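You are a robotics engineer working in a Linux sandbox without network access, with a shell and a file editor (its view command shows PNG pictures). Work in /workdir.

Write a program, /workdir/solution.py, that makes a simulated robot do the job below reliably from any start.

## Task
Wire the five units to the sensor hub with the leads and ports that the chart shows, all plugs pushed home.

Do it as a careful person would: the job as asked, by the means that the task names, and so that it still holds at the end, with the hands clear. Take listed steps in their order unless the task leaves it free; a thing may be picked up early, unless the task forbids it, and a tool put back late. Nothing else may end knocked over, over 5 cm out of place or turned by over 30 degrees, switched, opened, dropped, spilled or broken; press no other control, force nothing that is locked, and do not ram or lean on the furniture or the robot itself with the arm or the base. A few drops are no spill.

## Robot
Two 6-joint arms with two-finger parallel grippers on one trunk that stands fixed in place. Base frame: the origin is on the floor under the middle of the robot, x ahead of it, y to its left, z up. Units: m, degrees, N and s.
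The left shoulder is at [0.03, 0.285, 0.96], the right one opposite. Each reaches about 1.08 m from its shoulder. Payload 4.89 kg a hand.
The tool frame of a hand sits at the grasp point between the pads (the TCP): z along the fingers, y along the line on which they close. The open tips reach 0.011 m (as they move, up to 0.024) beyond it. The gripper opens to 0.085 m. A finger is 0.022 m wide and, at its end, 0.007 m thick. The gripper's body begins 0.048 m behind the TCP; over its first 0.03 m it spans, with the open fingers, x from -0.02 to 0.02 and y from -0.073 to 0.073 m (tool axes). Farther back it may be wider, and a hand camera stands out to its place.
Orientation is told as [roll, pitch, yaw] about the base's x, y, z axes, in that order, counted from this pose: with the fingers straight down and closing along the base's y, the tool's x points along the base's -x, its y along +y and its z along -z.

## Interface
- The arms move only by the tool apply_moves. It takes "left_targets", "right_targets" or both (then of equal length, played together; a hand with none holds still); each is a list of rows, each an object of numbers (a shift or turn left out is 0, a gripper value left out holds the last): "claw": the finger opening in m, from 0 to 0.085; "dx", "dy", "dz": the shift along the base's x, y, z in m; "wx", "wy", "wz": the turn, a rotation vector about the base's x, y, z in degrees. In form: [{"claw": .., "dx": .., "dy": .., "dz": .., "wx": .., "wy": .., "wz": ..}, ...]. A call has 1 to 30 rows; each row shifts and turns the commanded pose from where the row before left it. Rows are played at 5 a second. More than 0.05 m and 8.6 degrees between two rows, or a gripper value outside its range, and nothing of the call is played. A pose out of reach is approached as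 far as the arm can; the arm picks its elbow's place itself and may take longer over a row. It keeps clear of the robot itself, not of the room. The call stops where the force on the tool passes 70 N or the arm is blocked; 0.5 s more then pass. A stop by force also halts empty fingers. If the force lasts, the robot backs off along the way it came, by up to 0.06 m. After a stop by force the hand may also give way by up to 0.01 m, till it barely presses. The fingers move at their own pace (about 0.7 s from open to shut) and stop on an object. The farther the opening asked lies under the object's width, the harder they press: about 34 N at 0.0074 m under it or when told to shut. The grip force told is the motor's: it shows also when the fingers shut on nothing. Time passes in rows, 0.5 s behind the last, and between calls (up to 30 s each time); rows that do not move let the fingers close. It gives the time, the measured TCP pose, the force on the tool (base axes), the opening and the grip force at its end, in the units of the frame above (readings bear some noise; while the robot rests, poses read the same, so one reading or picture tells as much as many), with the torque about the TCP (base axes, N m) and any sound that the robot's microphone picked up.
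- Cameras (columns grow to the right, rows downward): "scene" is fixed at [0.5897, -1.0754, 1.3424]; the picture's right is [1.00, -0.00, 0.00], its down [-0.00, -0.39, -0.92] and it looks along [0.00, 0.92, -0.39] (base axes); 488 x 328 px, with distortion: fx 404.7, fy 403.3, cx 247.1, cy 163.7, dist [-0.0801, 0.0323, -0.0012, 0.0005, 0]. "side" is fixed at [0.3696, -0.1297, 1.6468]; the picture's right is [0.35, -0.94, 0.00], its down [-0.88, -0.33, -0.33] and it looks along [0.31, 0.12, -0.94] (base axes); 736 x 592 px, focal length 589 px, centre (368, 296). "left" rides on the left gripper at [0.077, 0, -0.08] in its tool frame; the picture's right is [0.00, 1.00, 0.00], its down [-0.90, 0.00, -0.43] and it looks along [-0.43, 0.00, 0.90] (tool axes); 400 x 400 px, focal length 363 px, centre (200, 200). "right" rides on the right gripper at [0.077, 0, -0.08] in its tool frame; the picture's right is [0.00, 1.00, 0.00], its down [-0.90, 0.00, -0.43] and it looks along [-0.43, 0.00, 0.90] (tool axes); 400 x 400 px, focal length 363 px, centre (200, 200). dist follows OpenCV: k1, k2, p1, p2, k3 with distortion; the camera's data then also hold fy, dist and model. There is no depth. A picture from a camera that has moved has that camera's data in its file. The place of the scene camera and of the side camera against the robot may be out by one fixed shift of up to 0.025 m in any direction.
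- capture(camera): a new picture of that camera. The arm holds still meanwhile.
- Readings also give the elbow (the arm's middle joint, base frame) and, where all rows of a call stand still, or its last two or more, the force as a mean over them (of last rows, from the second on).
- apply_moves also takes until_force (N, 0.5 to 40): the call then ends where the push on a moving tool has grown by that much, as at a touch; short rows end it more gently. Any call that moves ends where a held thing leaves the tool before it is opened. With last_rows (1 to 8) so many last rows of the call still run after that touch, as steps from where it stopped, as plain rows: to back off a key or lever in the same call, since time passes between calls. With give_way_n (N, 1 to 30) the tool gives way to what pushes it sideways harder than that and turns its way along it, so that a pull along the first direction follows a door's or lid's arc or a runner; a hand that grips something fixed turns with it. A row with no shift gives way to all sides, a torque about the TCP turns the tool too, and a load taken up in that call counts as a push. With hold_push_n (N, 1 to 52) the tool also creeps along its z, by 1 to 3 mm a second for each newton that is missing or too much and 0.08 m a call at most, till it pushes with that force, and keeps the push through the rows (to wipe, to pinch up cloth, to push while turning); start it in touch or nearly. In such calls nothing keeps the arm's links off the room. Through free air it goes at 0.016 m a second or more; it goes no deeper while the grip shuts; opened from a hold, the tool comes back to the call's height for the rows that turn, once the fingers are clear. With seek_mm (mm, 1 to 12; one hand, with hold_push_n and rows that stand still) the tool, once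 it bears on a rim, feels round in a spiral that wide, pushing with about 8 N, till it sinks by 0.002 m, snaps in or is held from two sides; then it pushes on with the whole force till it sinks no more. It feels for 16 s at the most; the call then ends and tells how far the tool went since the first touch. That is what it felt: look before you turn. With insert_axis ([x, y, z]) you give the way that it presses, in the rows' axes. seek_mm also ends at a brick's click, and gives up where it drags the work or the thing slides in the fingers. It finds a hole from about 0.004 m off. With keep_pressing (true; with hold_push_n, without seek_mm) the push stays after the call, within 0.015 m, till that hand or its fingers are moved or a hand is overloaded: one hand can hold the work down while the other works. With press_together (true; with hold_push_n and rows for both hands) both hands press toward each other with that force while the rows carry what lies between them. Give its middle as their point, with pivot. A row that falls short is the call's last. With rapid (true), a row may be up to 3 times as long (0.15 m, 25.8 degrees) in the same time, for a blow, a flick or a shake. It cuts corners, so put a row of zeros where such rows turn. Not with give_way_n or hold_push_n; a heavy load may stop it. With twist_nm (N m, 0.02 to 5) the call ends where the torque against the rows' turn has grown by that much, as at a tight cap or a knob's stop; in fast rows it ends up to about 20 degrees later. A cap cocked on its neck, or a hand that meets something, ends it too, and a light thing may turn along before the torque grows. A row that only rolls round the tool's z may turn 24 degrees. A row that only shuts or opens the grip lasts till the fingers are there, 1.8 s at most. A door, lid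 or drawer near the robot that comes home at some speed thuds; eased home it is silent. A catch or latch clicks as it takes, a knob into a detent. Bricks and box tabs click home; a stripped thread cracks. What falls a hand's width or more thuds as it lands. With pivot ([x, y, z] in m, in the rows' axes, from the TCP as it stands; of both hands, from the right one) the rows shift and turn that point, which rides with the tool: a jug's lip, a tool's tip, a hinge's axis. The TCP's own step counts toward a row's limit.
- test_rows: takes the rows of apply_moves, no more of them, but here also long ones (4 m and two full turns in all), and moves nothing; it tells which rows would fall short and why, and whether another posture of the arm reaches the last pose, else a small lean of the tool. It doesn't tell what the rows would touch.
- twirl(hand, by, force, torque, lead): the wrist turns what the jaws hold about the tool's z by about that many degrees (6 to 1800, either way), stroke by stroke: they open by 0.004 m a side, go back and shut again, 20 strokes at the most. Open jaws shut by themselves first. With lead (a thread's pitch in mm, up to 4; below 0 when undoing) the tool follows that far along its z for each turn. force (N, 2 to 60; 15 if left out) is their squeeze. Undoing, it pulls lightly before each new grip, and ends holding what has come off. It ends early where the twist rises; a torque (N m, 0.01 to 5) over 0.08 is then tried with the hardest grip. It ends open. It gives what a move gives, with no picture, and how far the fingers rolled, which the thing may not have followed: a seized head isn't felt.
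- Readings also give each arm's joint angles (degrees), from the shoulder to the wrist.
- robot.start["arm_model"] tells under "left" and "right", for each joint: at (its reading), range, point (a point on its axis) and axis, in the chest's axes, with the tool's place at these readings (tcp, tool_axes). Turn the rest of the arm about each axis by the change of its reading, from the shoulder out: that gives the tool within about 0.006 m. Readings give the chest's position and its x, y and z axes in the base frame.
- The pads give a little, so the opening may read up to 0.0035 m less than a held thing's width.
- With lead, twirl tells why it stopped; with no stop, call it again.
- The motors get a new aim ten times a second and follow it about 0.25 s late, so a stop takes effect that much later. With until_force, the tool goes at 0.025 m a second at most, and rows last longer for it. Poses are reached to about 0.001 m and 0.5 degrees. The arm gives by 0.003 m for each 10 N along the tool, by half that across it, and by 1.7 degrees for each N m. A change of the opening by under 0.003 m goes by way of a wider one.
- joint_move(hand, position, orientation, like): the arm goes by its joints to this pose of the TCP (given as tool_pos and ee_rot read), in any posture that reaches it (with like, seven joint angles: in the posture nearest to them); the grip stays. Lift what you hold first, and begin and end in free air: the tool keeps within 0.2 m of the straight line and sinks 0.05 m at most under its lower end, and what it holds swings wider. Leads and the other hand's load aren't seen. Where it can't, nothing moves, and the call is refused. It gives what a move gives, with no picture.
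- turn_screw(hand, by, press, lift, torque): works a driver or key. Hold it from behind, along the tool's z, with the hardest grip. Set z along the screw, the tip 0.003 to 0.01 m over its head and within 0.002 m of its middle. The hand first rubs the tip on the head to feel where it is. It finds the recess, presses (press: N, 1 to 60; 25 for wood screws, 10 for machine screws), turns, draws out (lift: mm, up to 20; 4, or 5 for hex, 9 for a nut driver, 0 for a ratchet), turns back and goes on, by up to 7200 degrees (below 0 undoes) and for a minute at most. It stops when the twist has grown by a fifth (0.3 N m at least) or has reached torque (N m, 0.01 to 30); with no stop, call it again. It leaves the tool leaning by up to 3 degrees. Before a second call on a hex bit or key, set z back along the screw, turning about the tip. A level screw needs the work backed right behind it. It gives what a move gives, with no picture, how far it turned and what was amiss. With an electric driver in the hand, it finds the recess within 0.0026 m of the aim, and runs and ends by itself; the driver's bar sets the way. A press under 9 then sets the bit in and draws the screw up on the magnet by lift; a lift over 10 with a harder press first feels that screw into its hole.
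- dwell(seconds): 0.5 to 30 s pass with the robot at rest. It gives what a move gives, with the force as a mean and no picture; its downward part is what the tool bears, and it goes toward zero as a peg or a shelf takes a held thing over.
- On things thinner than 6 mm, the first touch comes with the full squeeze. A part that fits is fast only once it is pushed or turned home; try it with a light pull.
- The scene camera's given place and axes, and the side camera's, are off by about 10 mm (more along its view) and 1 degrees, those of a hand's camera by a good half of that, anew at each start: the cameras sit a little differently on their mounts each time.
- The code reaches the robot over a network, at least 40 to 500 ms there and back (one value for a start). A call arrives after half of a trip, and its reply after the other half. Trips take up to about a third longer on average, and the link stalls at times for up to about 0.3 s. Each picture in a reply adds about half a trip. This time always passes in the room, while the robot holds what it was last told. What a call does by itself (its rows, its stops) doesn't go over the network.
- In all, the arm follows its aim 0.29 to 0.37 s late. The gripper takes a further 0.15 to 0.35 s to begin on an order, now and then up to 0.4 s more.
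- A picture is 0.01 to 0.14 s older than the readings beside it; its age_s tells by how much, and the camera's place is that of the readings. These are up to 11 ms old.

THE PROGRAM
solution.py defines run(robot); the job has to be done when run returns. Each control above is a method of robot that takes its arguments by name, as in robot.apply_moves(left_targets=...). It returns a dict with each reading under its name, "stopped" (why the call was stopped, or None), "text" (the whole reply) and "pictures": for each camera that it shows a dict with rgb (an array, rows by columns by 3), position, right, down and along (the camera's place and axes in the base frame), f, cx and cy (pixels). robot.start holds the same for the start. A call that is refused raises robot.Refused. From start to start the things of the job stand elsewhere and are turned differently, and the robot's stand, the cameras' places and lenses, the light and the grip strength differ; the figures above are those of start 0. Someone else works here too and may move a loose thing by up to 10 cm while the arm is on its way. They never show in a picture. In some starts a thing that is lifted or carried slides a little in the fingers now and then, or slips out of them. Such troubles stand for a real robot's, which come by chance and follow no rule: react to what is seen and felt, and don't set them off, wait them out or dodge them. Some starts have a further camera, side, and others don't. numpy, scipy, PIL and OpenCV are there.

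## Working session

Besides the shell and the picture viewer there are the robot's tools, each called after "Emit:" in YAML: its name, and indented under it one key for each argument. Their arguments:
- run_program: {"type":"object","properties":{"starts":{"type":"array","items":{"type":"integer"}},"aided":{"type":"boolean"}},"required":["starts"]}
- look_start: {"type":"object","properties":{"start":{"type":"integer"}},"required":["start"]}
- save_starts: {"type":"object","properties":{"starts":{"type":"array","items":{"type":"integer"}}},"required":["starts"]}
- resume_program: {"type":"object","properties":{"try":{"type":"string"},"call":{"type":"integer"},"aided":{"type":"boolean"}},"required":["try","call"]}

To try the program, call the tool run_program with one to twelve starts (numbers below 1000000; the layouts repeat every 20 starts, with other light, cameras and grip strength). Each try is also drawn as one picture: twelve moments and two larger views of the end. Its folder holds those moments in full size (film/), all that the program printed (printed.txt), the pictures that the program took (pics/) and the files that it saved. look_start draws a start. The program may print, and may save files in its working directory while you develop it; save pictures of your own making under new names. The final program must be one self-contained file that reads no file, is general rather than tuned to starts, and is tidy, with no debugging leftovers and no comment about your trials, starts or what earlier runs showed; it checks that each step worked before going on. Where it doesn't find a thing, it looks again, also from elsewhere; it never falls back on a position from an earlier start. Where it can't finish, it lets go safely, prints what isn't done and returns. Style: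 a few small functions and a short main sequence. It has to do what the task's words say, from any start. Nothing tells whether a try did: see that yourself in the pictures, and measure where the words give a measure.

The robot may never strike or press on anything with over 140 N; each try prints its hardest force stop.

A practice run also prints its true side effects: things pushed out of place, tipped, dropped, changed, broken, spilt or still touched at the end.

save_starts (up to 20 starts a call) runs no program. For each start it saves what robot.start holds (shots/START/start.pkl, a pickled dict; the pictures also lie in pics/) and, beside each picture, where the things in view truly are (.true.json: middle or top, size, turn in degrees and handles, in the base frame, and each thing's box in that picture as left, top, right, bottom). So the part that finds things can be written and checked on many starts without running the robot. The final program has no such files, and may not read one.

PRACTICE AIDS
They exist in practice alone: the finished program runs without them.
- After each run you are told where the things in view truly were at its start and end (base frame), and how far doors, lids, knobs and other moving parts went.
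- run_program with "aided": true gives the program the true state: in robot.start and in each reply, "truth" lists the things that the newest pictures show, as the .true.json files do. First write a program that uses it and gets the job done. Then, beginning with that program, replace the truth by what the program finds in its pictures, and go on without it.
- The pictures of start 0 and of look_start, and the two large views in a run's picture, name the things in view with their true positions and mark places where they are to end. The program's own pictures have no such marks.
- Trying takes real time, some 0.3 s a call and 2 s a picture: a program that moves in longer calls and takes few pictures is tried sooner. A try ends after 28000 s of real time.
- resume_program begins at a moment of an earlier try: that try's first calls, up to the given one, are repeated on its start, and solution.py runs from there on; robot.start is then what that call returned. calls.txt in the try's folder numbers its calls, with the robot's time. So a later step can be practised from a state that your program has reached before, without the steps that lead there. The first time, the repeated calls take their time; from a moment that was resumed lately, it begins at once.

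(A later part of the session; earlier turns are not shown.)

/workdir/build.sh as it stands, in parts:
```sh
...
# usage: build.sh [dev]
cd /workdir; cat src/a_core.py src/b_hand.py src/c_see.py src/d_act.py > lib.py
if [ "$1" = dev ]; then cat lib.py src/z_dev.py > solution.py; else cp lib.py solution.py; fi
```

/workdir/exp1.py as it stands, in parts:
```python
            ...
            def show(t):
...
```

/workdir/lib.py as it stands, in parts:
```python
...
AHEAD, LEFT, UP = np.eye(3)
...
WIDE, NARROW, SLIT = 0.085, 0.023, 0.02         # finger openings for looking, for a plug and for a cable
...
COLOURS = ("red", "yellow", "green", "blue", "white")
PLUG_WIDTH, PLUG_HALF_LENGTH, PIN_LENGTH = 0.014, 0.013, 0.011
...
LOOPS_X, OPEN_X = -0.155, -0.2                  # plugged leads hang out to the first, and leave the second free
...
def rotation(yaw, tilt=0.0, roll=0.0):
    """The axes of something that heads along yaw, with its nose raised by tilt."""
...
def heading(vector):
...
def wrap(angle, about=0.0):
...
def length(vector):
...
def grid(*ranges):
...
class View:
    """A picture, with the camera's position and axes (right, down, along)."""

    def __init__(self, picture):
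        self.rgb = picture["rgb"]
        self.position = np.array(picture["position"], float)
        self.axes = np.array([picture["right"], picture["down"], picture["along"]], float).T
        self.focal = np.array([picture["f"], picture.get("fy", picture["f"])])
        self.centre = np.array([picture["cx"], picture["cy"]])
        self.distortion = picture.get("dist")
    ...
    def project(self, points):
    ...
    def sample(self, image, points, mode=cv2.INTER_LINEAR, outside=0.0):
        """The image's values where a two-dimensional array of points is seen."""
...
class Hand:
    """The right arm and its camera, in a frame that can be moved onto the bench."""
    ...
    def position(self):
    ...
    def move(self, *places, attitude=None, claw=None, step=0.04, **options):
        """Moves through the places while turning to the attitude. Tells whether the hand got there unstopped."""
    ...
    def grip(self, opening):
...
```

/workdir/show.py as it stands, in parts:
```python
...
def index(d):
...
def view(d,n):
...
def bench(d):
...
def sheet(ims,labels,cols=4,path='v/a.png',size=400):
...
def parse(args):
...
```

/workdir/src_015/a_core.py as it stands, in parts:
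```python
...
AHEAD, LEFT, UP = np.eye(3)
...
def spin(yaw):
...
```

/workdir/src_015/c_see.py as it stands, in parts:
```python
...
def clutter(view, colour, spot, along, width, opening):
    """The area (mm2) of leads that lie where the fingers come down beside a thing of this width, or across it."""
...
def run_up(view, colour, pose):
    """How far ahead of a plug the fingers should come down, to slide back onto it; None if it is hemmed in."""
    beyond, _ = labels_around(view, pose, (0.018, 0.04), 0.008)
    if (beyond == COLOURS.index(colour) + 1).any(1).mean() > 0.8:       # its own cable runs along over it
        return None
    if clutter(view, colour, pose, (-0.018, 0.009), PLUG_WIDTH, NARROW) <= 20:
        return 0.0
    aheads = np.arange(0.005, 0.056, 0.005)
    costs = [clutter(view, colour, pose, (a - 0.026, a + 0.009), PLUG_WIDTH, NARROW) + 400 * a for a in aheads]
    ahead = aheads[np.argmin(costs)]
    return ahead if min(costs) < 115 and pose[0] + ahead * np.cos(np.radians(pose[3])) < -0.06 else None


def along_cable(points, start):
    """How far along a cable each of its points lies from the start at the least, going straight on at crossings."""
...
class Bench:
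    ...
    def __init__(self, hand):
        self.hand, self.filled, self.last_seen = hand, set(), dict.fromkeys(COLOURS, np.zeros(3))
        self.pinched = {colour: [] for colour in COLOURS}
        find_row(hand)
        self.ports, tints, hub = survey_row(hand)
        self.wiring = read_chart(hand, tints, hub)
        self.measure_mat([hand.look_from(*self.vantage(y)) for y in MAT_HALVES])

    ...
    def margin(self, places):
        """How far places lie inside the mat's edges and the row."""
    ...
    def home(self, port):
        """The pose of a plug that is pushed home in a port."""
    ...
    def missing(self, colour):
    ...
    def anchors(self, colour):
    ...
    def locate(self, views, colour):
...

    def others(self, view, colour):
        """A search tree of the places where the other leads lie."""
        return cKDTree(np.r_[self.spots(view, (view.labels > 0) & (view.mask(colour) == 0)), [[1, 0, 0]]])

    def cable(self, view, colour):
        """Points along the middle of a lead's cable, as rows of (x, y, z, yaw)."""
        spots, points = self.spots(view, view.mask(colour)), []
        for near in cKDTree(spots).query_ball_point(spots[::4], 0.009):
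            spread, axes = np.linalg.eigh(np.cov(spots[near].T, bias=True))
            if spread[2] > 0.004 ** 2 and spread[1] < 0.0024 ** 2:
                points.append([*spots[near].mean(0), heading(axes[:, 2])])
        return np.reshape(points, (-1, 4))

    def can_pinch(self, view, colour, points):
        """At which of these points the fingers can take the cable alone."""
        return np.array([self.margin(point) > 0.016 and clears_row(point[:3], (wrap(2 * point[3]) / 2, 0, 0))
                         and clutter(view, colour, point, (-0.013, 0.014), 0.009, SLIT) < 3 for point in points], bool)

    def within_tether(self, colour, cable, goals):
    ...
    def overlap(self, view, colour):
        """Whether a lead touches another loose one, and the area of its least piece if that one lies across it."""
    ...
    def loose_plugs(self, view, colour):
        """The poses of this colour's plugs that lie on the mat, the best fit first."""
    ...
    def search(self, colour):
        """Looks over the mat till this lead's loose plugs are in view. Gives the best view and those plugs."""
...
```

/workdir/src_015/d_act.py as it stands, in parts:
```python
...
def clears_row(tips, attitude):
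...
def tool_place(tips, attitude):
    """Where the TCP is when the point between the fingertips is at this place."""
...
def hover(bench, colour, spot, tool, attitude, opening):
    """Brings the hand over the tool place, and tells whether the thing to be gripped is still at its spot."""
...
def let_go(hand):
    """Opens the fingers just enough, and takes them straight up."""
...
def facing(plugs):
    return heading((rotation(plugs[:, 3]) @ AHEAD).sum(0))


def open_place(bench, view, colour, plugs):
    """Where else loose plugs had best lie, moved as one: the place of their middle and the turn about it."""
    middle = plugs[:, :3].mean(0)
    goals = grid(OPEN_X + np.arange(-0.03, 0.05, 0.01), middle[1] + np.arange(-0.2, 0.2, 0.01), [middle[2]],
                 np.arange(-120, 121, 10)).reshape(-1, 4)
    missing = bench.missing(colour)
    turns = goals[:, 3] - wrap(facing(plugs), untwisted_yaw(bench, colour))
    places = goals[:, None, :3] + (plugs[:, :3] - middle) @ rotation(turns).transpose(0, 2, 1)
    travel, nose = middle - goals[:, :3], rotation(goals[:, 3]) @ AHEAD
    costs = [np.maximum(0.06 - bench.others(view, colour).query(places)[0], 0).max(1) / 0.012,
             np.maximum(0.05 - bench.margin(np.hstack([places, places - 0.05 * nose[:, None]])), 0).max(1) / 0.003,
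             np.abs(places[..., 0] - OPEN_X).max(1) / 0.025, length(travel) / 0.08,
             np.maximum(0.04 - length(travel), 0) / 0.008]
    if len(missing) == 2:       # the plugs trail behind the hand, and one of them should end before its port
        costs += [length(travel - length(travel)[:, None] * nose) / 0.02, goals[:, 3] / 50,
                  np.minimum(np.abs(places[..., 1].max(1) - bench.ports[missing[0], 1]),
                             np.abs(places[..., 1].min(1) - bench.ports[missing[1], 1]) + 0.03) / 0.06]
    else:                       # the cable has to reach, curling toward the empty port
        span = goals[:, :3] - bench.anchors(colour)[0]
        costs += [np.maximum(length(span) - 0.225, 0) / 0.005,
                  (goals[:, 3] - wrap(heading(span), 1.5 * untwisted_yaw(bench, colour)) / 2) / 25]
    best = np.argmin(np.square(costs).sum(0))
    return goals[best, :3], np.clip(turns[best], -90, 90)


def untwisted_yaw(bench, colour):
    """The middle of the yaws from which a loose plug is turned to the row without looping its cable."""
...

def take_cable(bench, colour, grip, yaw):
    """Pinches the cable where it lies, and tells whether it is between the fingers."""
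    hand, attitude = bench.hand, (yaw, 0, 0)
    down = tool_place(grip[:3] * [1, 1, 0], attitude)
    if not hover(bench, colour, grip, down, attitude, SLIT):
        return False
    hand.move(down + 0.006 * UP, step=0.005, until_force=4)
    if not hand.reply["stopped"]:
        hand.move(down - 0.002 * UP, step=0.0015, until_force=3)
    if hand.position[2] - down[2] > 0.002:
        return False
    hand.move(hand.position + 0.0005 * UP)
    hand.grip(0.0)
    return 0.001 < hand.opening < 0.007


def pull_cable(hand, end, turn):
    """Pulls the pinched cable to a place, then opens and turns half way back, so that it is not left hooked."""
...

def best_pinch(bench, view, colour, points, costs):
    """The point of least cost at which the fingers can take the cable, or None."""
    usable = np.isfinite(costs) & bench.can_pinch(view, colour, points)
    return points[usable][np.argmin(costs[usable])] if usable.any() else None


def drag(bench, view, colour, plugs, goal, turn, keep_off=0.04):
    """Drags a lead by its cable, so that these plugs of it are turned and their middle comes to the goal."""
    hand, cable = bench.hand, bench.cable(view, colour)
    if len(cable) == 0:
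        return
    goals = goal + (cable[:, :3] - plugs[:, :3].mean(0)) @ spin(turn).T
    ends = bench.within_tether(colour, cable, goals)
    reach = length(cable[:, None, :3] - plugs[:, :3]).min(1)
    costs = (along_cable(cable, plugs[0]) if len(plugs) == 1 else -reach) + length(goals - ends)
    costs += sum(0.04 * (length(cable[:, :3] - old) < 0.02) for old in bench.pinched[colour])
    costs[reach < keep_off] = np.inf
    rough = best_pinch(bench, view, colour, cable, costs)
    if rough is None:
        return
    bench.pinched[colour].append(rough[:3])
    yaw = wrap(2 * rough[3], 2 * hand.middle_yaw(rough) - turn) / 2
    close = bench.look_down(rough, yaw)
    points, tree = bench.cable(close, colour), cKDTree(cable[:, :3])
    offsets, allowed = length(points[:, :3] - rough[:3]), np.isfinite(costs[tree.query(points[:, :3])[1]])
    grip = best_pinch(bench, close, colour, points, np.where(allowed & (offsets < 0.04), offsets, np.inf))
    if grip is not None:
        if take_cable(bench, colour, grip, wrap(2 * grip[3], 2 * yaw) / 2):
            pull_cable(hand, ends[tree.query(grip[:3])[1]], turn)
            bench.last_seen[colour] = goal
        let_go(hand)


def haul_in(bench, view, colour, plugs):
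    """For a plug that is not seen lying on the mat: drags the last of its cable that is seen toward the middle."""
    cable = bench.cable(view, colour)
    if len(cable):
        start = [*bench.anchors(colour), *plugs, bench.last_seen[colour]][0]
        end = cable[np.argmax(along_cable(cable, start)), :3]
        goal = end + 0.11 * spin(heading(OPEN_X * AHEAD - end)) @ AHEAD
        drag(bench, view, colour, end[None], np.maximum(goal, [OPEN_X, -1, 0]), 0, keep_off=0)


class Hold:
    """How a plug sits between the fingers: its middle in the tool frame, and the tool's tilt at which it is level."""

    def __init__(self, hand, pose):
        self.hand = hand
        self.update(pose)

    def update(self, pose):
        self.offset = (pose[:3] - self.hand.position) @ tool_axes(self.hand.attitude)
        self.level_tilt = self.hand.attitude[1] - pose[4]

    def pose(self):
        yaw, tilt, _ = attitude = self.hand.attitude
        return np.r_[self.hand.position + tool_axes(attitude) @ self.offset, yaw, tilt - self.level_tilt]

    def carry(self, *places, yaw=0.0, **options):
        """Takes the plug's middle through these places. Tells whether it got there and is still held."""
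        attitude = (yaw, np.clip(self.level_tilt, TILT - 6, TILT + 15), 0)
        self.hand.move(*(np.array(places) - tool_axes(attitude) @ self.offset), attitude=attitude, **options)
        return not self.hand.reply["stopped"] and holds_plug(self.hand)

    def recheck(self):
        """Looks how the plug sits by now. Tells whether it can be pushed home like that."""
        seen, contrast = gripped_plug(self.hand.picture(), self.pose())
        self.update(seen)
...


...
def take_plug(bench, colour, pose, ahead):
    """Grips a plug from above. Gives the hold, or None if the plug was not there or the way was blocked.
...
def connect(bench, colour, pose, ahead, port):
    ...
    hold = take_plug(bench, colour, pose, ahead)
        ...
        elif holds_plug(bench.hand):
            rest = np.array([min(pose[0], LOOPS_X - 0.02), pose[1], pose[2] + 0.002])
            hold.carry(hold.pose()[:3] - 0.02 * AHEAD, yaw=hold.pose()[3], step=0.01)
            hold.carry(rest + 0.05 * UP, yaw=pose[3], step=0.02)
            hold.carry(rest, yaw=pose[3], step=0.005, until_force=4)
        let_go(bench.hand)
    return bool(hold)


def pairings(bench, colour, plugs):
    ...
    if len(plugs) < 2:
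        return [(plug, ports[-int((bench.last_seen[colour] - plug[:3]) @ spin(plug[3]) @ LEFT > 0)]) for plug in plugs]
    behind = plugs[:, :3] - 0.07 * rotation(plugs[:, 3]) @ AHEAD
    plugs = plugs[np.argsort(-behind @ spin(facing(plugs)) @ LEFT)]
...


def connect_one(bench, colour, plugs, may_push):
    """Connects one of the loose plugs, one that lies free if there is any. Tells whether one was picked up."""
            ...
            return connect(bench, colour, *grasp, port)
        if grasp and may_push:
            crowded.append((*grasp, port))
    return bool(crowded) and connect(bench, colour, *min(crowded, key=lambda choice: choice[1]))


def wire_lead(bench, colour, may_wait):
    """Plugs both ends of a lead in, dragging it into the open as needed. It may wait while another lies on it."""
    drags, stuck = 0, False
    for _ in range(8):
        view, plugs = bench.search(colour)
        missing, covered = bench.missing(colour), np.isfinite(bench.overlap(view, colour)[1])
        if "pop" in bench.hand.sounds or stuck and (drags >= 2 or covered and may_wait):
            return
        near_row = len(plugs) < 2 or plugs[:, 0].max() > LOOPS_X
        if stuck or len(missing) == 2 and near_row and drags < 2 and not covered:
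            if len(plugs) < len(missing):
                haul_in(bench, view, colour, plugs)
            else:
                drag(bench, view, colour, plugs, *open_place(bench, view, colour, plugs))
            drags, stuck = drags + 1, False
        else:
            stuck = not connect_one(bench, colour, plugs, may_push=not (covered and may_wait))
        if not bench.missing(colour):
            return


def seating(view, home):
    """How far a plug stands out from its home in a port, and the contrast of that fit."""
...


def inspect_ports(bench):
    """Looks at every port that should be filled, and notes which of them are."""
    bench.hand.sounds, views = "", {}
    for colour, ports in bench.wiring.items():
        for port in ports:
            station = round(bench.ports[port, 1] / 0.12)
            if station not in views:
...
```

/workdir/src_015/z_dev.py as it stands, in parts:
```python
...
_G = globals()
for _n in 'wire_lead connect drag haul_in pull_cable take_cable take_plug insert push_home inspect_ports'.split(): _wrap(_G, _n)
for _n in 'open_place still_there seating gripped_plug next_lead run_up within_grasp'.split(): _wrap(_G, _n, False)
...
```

View /workdir/v/a.png

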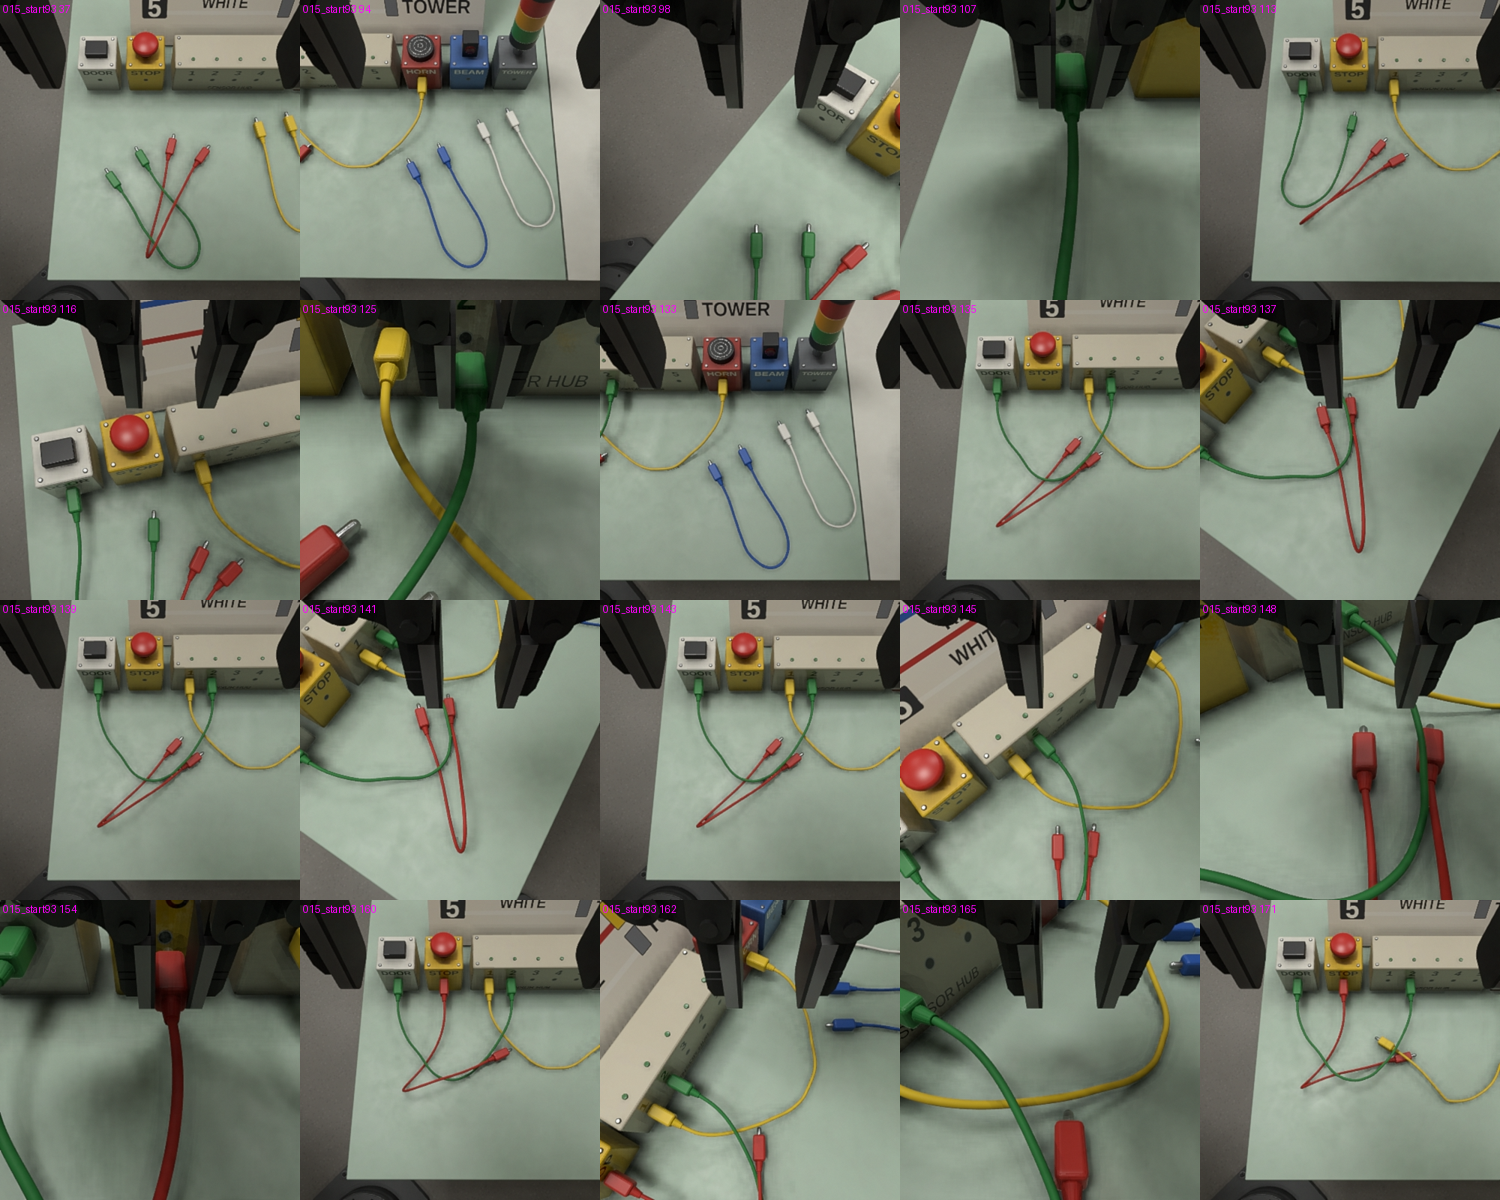

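```bash
cd /workdir
python3 - <<'E'
import show,lib,numpy as np,cv2,glob
from lib import *
R={0:'015_start80',1:'014_start61',2:'015_start82',3:'015_start83',4:'014_start64',5:'015_start85',6:'015_start86',7:'015_start87',8:'014_start68',9:'015_start89',10:'014_start70',11:'015_start91',12:'015_start92',13:'015_start93',14:'015_start94',15:'014_start75',16:'014_start76',17:'015_start97',18:'014_start78',19:'014_start79'}
ims=[]
for k,d in R.items():
    I=show.index(d)[0]; ns=[n for n in I if n<50 and abs(I[n][0]['position'][2]-0.45)<0.02 and abs(I[n][0]['position'][0]+0.23)<0.02 and I[n][0]['att'][1]<-5][:2]
    g=grid(np.arange(0.02,-0.34,-0.0018),np.arange(0.3,-0.38,-0.0018),[0.003])[:,:,0]
    a,b=[show.view(d,n) for n in ns]; im=np.where((g[...,1]>-0.035)[...,None],a.sample(a.rgb,g),b.sample(b.rgb,g)).copy()
    cv2.putText(im,str(k),(4,190),0,0.7,(255,0,255),2); ims.append(im)
from PIL import Image
Image.fromarray(np.vstack([np.hstack(ims[i:i+4]) for i in range(0,20,4)])).save('v/layouts2.png')
E
```

```text
(no output)
```

View /workdir/v/layouts2.png

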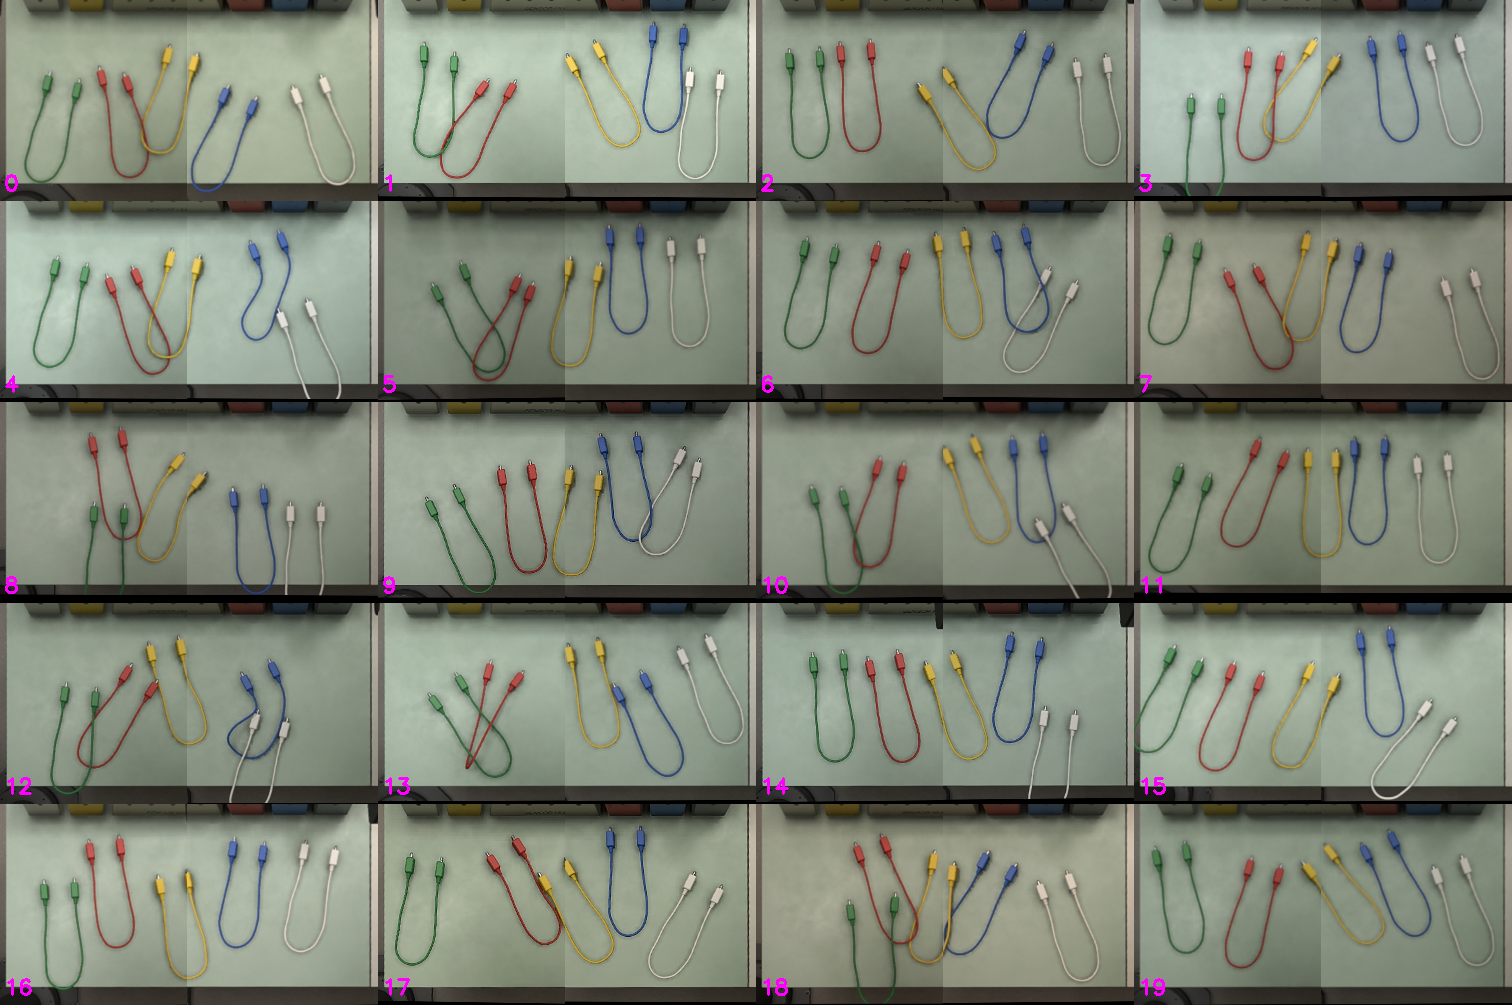

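```bash
cd /workdir && python3 - <<'E'
def sub(p,a,b):
    s=open(p).read(); assert s.count(a)==1,(p,a,s.count(a)); open(p,'w').write(s.replace(a,b))
C,D='src/c_see.py','src/d_act.py'
sub(C,'''    """How far ahead of a plug the fingers should come down, to slide back onto it; None if it is hemmed in."""
''','''    """How far ahead of a plug the fingers should come down, to slide back onto it; None if it is hemmed in.

    A long slide needs a clear way, since raking a plugged cable that far would pull its plug out.
    """
''')
sub(C,'''    aheads = np.arange(0.005, 0.056, 0.005)
''','''    aheads = [a for a in np.arange(0.005, 0.056, 0.005)
              if a < 0.026 or clutter(view, colour, pose, (0.02, a + 0.009), PLUG_WIDTH, NARROW) <= 20]
''')
sub(C,'''    def can_pinch(self, view, colour, points):
        """At which of these points the fingers can take the cable alone."""
        return np.array([self.margin(point) > 0.016 and clears_row(point[:3], (wrap(2 * point[3]) / 2, 0, 0))
                         and clutter(view, colour, point, (-0.013, 0.014), 0.009, SLIT) < 3 for point in points], bool)
''','''    def pinch_opening(self, view, colour, point):
        """The least opening at which the fingers can take this lead alone here, be it by both legs of its loop."""
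        if self.margin(point) > 0.016 and clears_row(point[:3], (wrap(2 * point[3]) / 2, 0, 0)):
            for opening in [SLIT] if self.anchors(colour) else [SLIT, 2 * SLIT]:
                if clutter(view, colour, point, (-0.013, 0.014), opening - 0.011, opening) < 3:
                    return opening
        return np.inf
''')
sub(C,'''        self.pinched = {colour: [] for colour in COLOURS}
''','''        self.pinched, self.missed = ({colour: [] for colour in COLOURS} for _ in range(2))
''')
sub(D,'''    return heading((rotation(plugs[:, 3]) @ AHEAD).sum(0))
''','''    return heading((rotation(plugs[:, 3]) @ AHEAD).sum(0) + 0.2 * (len(plugs) - 1) * AHEAD)
''')
sub(D,'''def take_cable(bench, colour, grip, yaw):
    """Pinches the cable where it lies, and tells whether it is between the fingers."""
    hand, attitude = bench.hand, (yaw, 0, 0)
    down = tool_place(grip[:3] * [1, 1, 0], attitude)
    if not hover(bench, colour, grip, down, attitude, SLIT):
        return False
    hand.move(down + 0.006 * UP, step=0.005, until_force=4)
    if not hand.reply["stopped"]:
        hand.move(down - 0.002 * UP, step=0.0015, until_force=3)
    if hand.position[2] - down[2] > 0.002:
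        return False
    hand.move(hand.position + 0.0005 * UP)
    hand.grip(0.0)
    return 0.001 < hand.opening < 0.007
''','''def take_cable(bench, colour, pinch, yaw):
    """Pinches the cable where it lies, and tells whether it is between the fingers."""
    hand, attitude, opening = bench.hand, (yaw, 0, 0), pinch[4]
    down = tool_place(pinch[:3] * [1, 1, 0], attitude)
    if not hover(bench, colour, pinch, down, attitude, opening):
        return False
    if hand.move(down + 0.006 * UP, step=0.005, until_force=4):
        hand.move(down - 0.002 * UP, step=0.0015, until_force=3)
    if hand.position[2] - down[2] > 0.002:
        return False
    hand.move(hand.position + (0.0005 + 0.1 * (opening - SLIT)) * UP)      # the fingertips advance as they shut
    hand.grip(0.0)
    return 0.001 < hand.opening < 0.01
''')
sub(D,'''    """The point of least cost at which the fingers can take the cable, or None."""
    usable = np.isfinite(costs) & bench.can_pinch(view, colour, points)
    return points[usable][np.argmin(costs[usable])] if usable.any() else None
''','''    """The point of least cost at which the fingers can take the cable, as (x, y, z, yaw, opening), or None."""
    openings = np.array([bench.pinch_opening(view, colour, point) for point in points])
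    costs = costs + 3 * openings
    return np.c_[points, openings][np.nanargmin(costs)] if np.isfinite(costs).any() else None
''')
sub(D,'''    grip = best_pinch(bench, close, colour, points, np.where(allowed & (offsets < 0.04), offsets, np.inf))
    if grip is not None:
        if take_cable(bench, colour, grip, wrap(2 * grip[3], 2 * yaw) / 2):
            pull_cable(hand, ends[tree.query(grip[:3])[1]], turn)
''','''    pinch = best_pinch(bench, close, colour, points, np.where(allowed & (offsets < 0.04), offsets, np.inf))
    if pinch is not None:
        if take_cable(bench, colour, pinch, wrap(2 * pinch[3], 2 * yaw) / 2):
            pull_cable(hand, ends[tree.query(pinch[:3])[1]], turn)
''')
sub(D,'''    costs += sum(0.04 * (length(cable[:, :3] - old) < 0.02) for old in bench.pinched[colour])
''','''    costs += 0.04 * visits(bench.pinched[colour], cable)
''')
sub(D,'''def best_pinch(''','''def visits(earlier, places):
    """How many of the earlier places lie close to each of these."""
    return sum(length(places[..., :2] - place[:2]) < 0.02 for place in earlier)


def best_pinch(''')
sub(D,'''class Hold:''','''def drag_clear(bench, view, colour, plugs):
    """Drags a lead's loose plugs into the open: both together at first, and then singly, so that they can't jam."""
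    if len(plugs) < len(bench.missing(colour)):
        haul_in(bench, view, colour, plugs)
        return
    if bench.pinched[colour]:
        inner = sorted(plugs[plugs[:, 0] > plugs[:, 0].max() - 0.03], key=lambda plug: plug[1])
        plugs = inner[len(bench.pinched[colour]) % len(inner)][None]
    drag(bench, view, colour, plugs, *open_place(bench, view, colour, plugs))


class Hold:''')
sub(D,'''    def recheck(self):''','''    def lay_down(self, x, y, yaw):
        """Draws the plug back from the row and lays it on the mat."""
        pose, rest = self.pose(), np.array([x, y, PLUG_WIDTH / 2 + 0.002])
        self.carry(pose[:3] - 0.02 * AHEAD, yaw=pose[3], step=0.005)
        self.carry(rest + 0.06 * UP, yaw=yaw, step=0.01, until_force=4)
        self.carry(np.r_[self.pose()[:2], rest[2]], yaw=self.pose()[3], step=0.005, until_force=4)

    def recheck(self):''')
sub(D,'''            rest = np.array([min(pose[0], LOOPS_X - 0.02), pose[1], pose[2] + 0.002])
            hold.carry(hold.pose()[:3] - 0.02 * AHEAD, yaw=hold.pose()[3], step=0.01)
            hold.carry(rest + 0.05 * UP, yaw=pose[3], step=0.02)
            hold.carry(rest, yaw=pose[3], step=0.005, until_force=4)
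        let_go(bench.hand)
    return bool(hold)
''','''            hold.lay_down(min(pose[0], LOOPS_X - 0.02), pose[1], pose[3])
        let_go(bench.hand)
    else:
        bench.missed[colour].append(pose)
    return bool(hold)


def start_over(bench, colour):
    """For a half-wired lead that is stuck: pulls its plug out again and draws the lead by it into the open."""
    port, = bench.filled & set(bench.wiring[colour])
    hold = take_plug(bench, colour, bench.home(port), 0)
    if hold:
        side = 1 if port == bench.wiring[colour][1] else -1
        hold.lay_down(OPEN_X - 0.03, np.clip(bench.ports[port, 1] + 0.25 * side, *bench.corners[:, 1] * 0.7), 80 * side)
        let_go(bench.hand)
        inspect_ports(bench)
''')
sub(D,'''        if grasp and may_push:
''','''        if grasp and may_push and not visits(bench.missed[colour], plug):
''')
s=open(D).read(); a=s.index('def wire_lead'); b=s.index('def seating')
s=s[:a]+'''def wire_lead(bench, colour, may_wait):
    """Plugs both ends of a lead in, dragging it into the open as needed. It may wait while another lies on it."""
    drags, stuck = 0, False
    for _ in range(10):
        view, plugs = bench.search(colour)
        loose, covered = not bench.anchors(colour), np.isfinite(bench.overlap(view, colour)[1])
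        waits = covered and may_wait
        if "pop" in bench.hand.sounds or stuck and (drags >= 3 or waits):
            return
        near_row = len(plugs) < 2 or plugs[:, 0].max() > LOOPS_X
        if stuck or loose and near_row and drags < 3 and not covered:
            drag_clear(bench, view, colour, plugs)
            drags, stuck = drags + 1, False
        else:
            stuck = not connect_one(bench, colour, plugs, may_push=not waits and (drags >= 2 or not loose))
        if not bench.missing(colour):
            return


'''+s[b:]
open(D,'w').write(s)
sub(D,'''            inspect_ports(bench)


def run(''','''            inspect_ports(bench)
        if turns.count(colour) % 3 == 0 and len(bench.missing(colour)) == 1:
            start_over(bench, colour)


def run(''')
sub('src/z_dev.py',"wire_lead connect drag haul_in","wire_lead start_over connect drag haul_in")
E
./build.sh dev; cat > t9.py <<'E'
import show,lib,numpy as np,sys,cv2
from lib import *
ims=[];L=[]
for a in sys.argv[1:]:
    spec,c,filled,npin=(a+'/0').split('/')[:4]; (d,n),=show.parse([spec]); v=show.view(d,n); b=show.bench(d); b.filled=set(map(int,filled)); b.pinched={k:[np.ones(3)]*int(npin) for k in COLOURS}
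    P=show.index(d)[1]; h=Hand.__new__(Hand); h.origin,h.yaw=P['origin'],P['yaw']; b.hand=h; b.look_down=lambda *a:v; got={}
    lib.take_cable=lambda b,c,g,y: got.update(grip=g) or True; lib.pull_cable=lambda h,e,t: got.update(end=e,turn=t); lib.let_go=lambda h:None
    plugs=b.loose_plugs(v,c); b.locate([v],c)
    drag_clear(b,v,c,plugs)
    im=cv2.resize(v.rgb,(800,800),interpolation=cv2.INTER_CUBIC); px=lambda p:tuple(int(x) for x in v.project(p[:3])*2)
    if got: cv2.arrowedLine(im,px(got['grip']),px(got['end']),(0,255,255),2); cv2.circle(im,px(b.last_seen[c]),6,(255,0,255),2)
    ims.append(cv2.getRectSubPix(im,(600,600),(400.,330.))); L.append(f'{d} {n} {c} {len(plugs)} turn {got.get("turn",0):.0f} op {got.get("grip",[0]*5)[4]}')
show.sheet(ims,L,cols=4,size=340)
E
python3 t9.py 015_93:135/red/0327 015_93:137/red/0327 015_89:274/blue/01235679/1 015_89:274/blue/01235679/2 015_89:323/blue/01235679/1 015_89:323/blue/01235679/2 014_60:209/yellow/013458/1 014_60:209/yellow/013458/2 014_61:150/green/1548/1 014_64:182/yellow/013569/1 014_67:151/red/0327/1 015_93:160/red/03271/1 && echo ok
```

```text
ok
```

View /workdir/v/a.png

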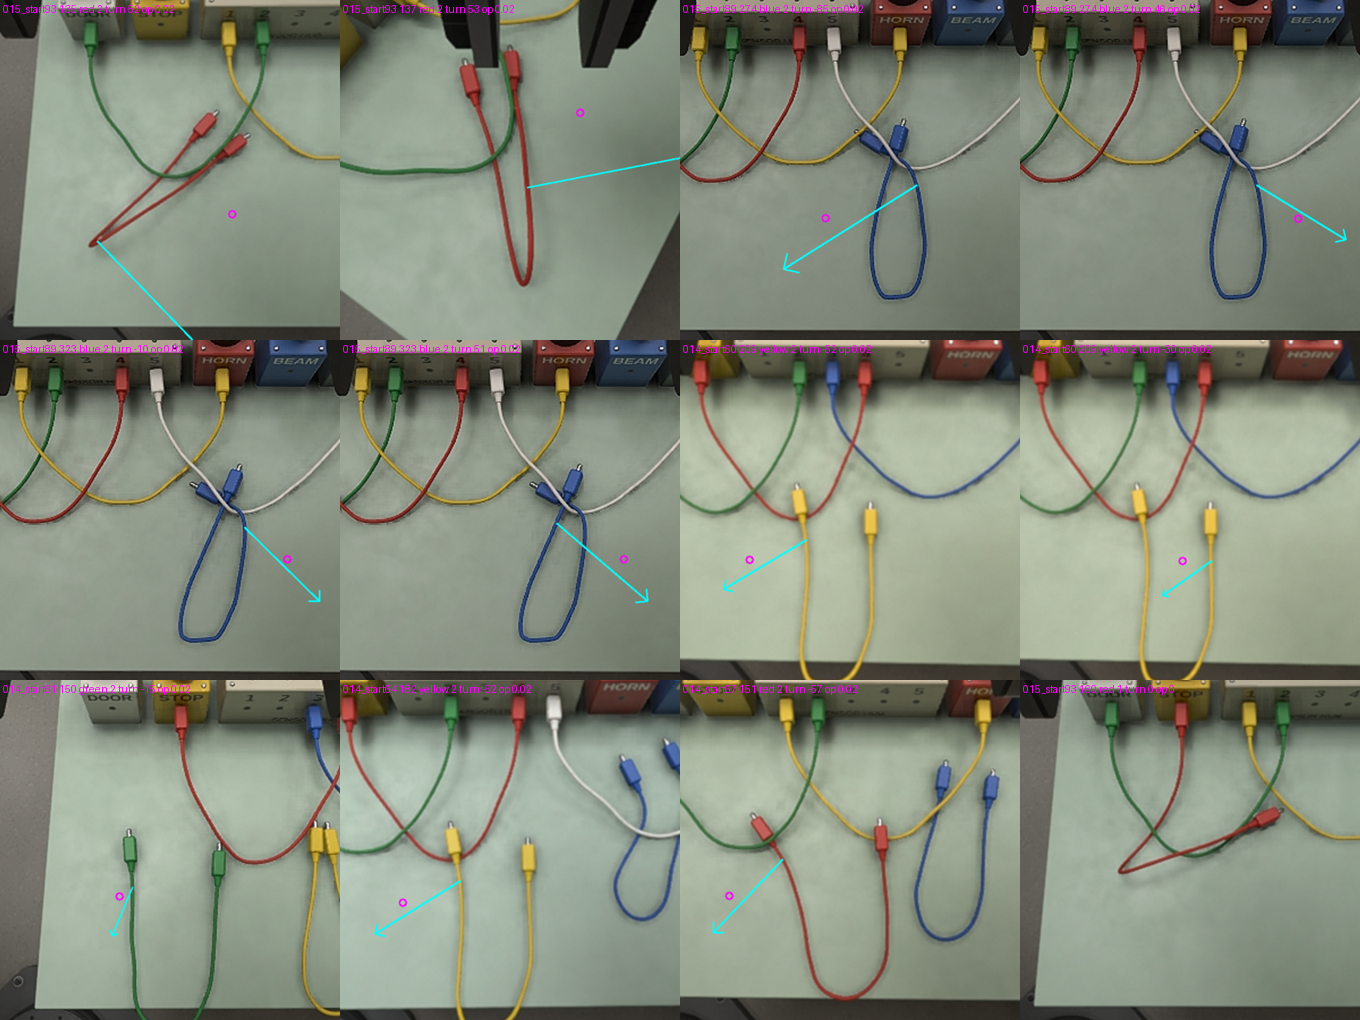

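```bash
cd /workdir && python3 - <<'E'
def sub(p,a,b):
    s=open(p).read(); assert s.count(a)==1,(p,a,s.count(a)); open(p,'w').write(s.replace(a,b))
C,D='src/c_see.py','src/d_act.py'
s=open(D).read(); a=s.index('    if len(missing) == 2:       # the plugs trail'); b=s.index('    best = np.argmin(np.square(costs)')
s=s[:a]+'''    trailing = length(travel - length(travel)[:, None] * nose) / 0.02
    if len(missing) == 1:       # the cable has to reach, curling toward the empty port
        span = goals[:, :3] - bench.anchors(colour)[0]
        costs += [np.maximum(length(span) - 0.225, 0) / 0.005,
                  (goals[:, 3] - wrap(heading(span), 1.5 * untwisted_yaw(bench, colour)) / 2) / 25]
    elif len(plugs) == 1:       # one leg is drawn straight back, so as not to cross the other
        costs += [trailing, turns / 15]
    else:                       # the plugs trail behind the hand, and one of them should end before its port
        costs += [trailing, goals[:, 3] / 50,
                  np.minimum(np.abs(places[..., 1].max(1) - bench.ports[missing[0], 1]),
                             np.abs(places[..., 1].min(1) - bench.ports[missing[1], 1]) + 0.03) / 0.06]
'''+s[b:]
open(D,'w').write(s)
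sub(D,'''        inner = sorted(plugs[plugs[:, 0] > plugs[:, 0].max() - 0.03], key=lambda plug: plug[1])
        plugs = inner[len(bench.pinched[colour]) % len(inner)][None]
''','''        choice = sorted(list(bench.hemmed_in(view, colour, plugs)) or plugs, key=lambda plug: plug[1])
        plugs = choice[len(bench.pinched[colour]) % len(choice)][None]
''')
sub(D,'''        near_row = len(plugs) < 2 or plugs[:, 0].max() > LOOPS_X
        if stuck or loose and near_row and drags < 3 and not covered:
''','''        awkward = len(plugs) < 2 or len(bench.hemmed_in(view, colour, plugs) if drags else plugs[plugs[:, 0] > LOOPS_X])
        if stuck or loose and awkward and drags < 3 and not covered:
''')
sub(C,'''    def cable(self, view, colour):''','''    def hemmed_in(self, view, colour, plugs):
        """Those of a lead's plugs that lie by another lead."""
        return plugs[self.others(view, colour).query(plugs[:, :3])[0] < 0.018]

    def cable(self, view, colour):''')
E
./build.sh dev; python3 t9.py 015_93:135/red/0327/1 015_93:135/red/0327/2 015_89:274/blue/01235679/1 015_89:274/blue/01235679/2 015_89:323/blue/01235679/1 015_89:323/blue/01235679/2 014_60:209/yellow/013458/1 014_73:178/red/0327/1 014_61:150/green/1548/1 014_64:182/yellow/013569/1 014_67:151/red/0327/1 014_67:151/red/0327/2 && echo ok
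```

```text
ok
```

View /workdir/v/a.png

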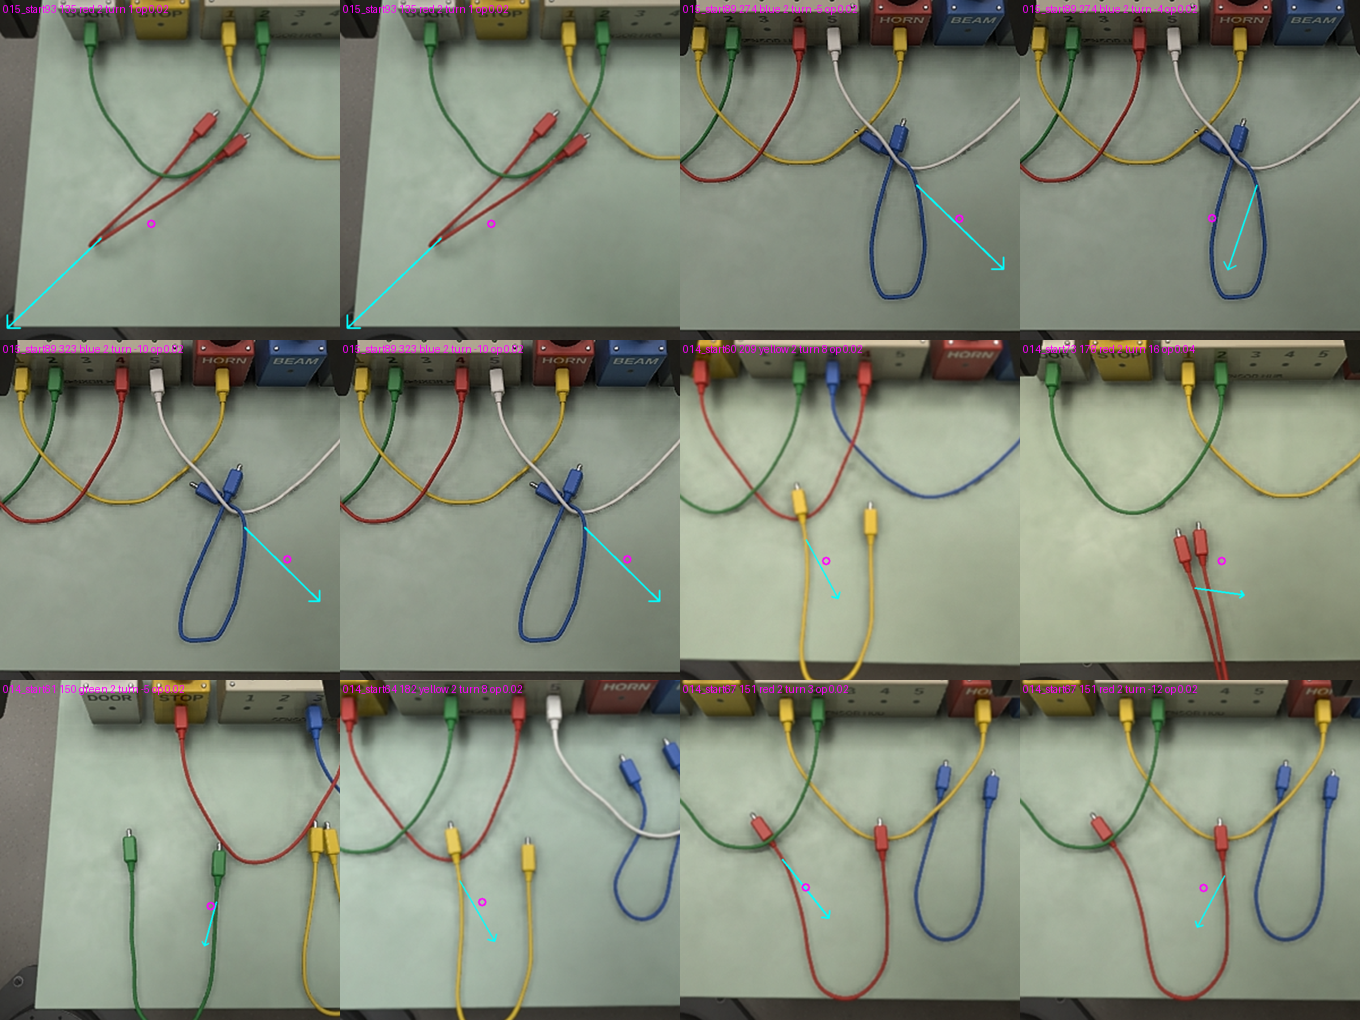

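```bash
cd /workdir && python3 - <<'E'
def sub(p,a,b):
    s=open(p).read(); assert s.count(a)==1,(p,a,s.count(a)); open(p,'w').write(s.replace(a,b))
C,D='src/c_see.py','src/d_act.py'
sub(D,'''    elif len(plugs) == 1:       # one leg is drawn straight back, so as not to cross the other
        costs += [trailing, turns / 15]
''','''    elif len(plugs) == 1:       # one leg is drawn back and a little away from the other
        outward = bench.side_of(colour, plugs[0]) * spin(plugs[0, 3]) @ LEFT
        costs += [trailing, turns / 15, np.maximum(0.015 + travel @ outward, 0) / 0.005]
''')
sub(D,'''        return [(plug, ports[-int((bench.last_seen[colour] - plug[:3]) @ spin(plug[3]) @ LEFT > 0)]) for plug in plugs]
''','''        return [(plug, ports[0 if bench.side_of(colour, plug) > 0 else -1]) for plug in plugs]
''')
sub(C,'''    def others(self, view, colour):''','''    def side_of(self, colour, plug):
        """1 if a plug ends the left leg of its lead, as the plug points, and -1 if the right one."""
        return np.sign((plug[:3] - self.last_seen[colour]) @ spin(plug[3]) @ LEFT)

    def others(self, view, colour):''')
E
./build.sh dev; python3 t9.py 015_89:274/blue/01235679/1 015_89:274/blue/01235679/2 014_60:209/yellow/013458/1 014_73:178/red/0327/1 014_61:150/green/1548/1 014_64:182/yellow/013569/1 014_67:151/red/0327/1 014_67:151/red/0327/2 && echo ok
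```

```text
ok
```

View /workdir/v/a.png

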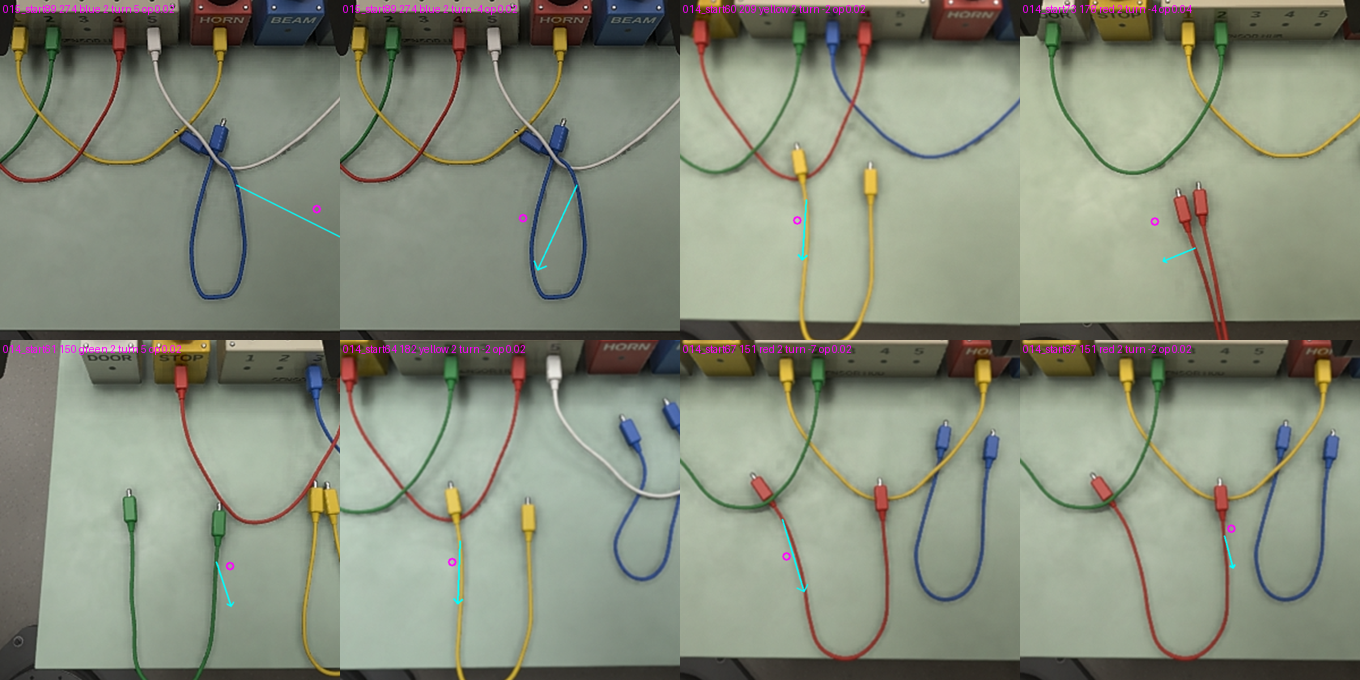

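```bash
cd /workdir && python3 - <<'E'
def sub(p,a,b):
    s=open(p).read(); assert s.count(a)==1,(p,a,s.count(a)); open(p,'w').write(s.replace(a,b))
C,D='src/c_see.py','src/d_act.py'
sub(D,'''    costs = (along_cable(cable, plugs[0]) if len(plugs) == 1 else -reach) + length(goals - ends)
''','''    tail = plugs[0, :3] - keep_off * spin(plugs[0, 3]) @ AHEAD
    costs = (along_cable(cable, tail) if len(plugs) == 1 else -reach) + length(goals - ends)
''')
sub(D,'''        end = cable[np.argmax(along_cable(cable, start)), :3]
        goal = end + 0.11 * spin(heading(OPEN_X * AHEAD - end)) @ AHEAD
''','''        end = cable[np.argmax(along_cable(cable, start))]
        goal = end[:3] + 0.11 * spin(heading(OPEN_X * AHEAD - end[:3])) @ AHEAD
''')
E
./build.sh dev; python3 t9.py 015_89:274/blue/01235679/2 007_38:335/green/0 && echo ok
cat > force_over.py <<'E'

# ==== practice only: start the second and the fourth lead over once they are half wired
_done = set(); _connect = connect
def connect(bench, colour, *a):
    r = _connect(bench, colour, *a)
    if len(bench.missing(colour)) == 1 and len(bench.filled) in (3, 7) and colour not in _done and len(_done) < 2:
        _done.add(colour); start_over(bench, colour)
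    return r
E
cat force_over.py >> solution.py; python3 -c "import ast;ast.parse(open('solution.py').read())"
```

```text
ok
```

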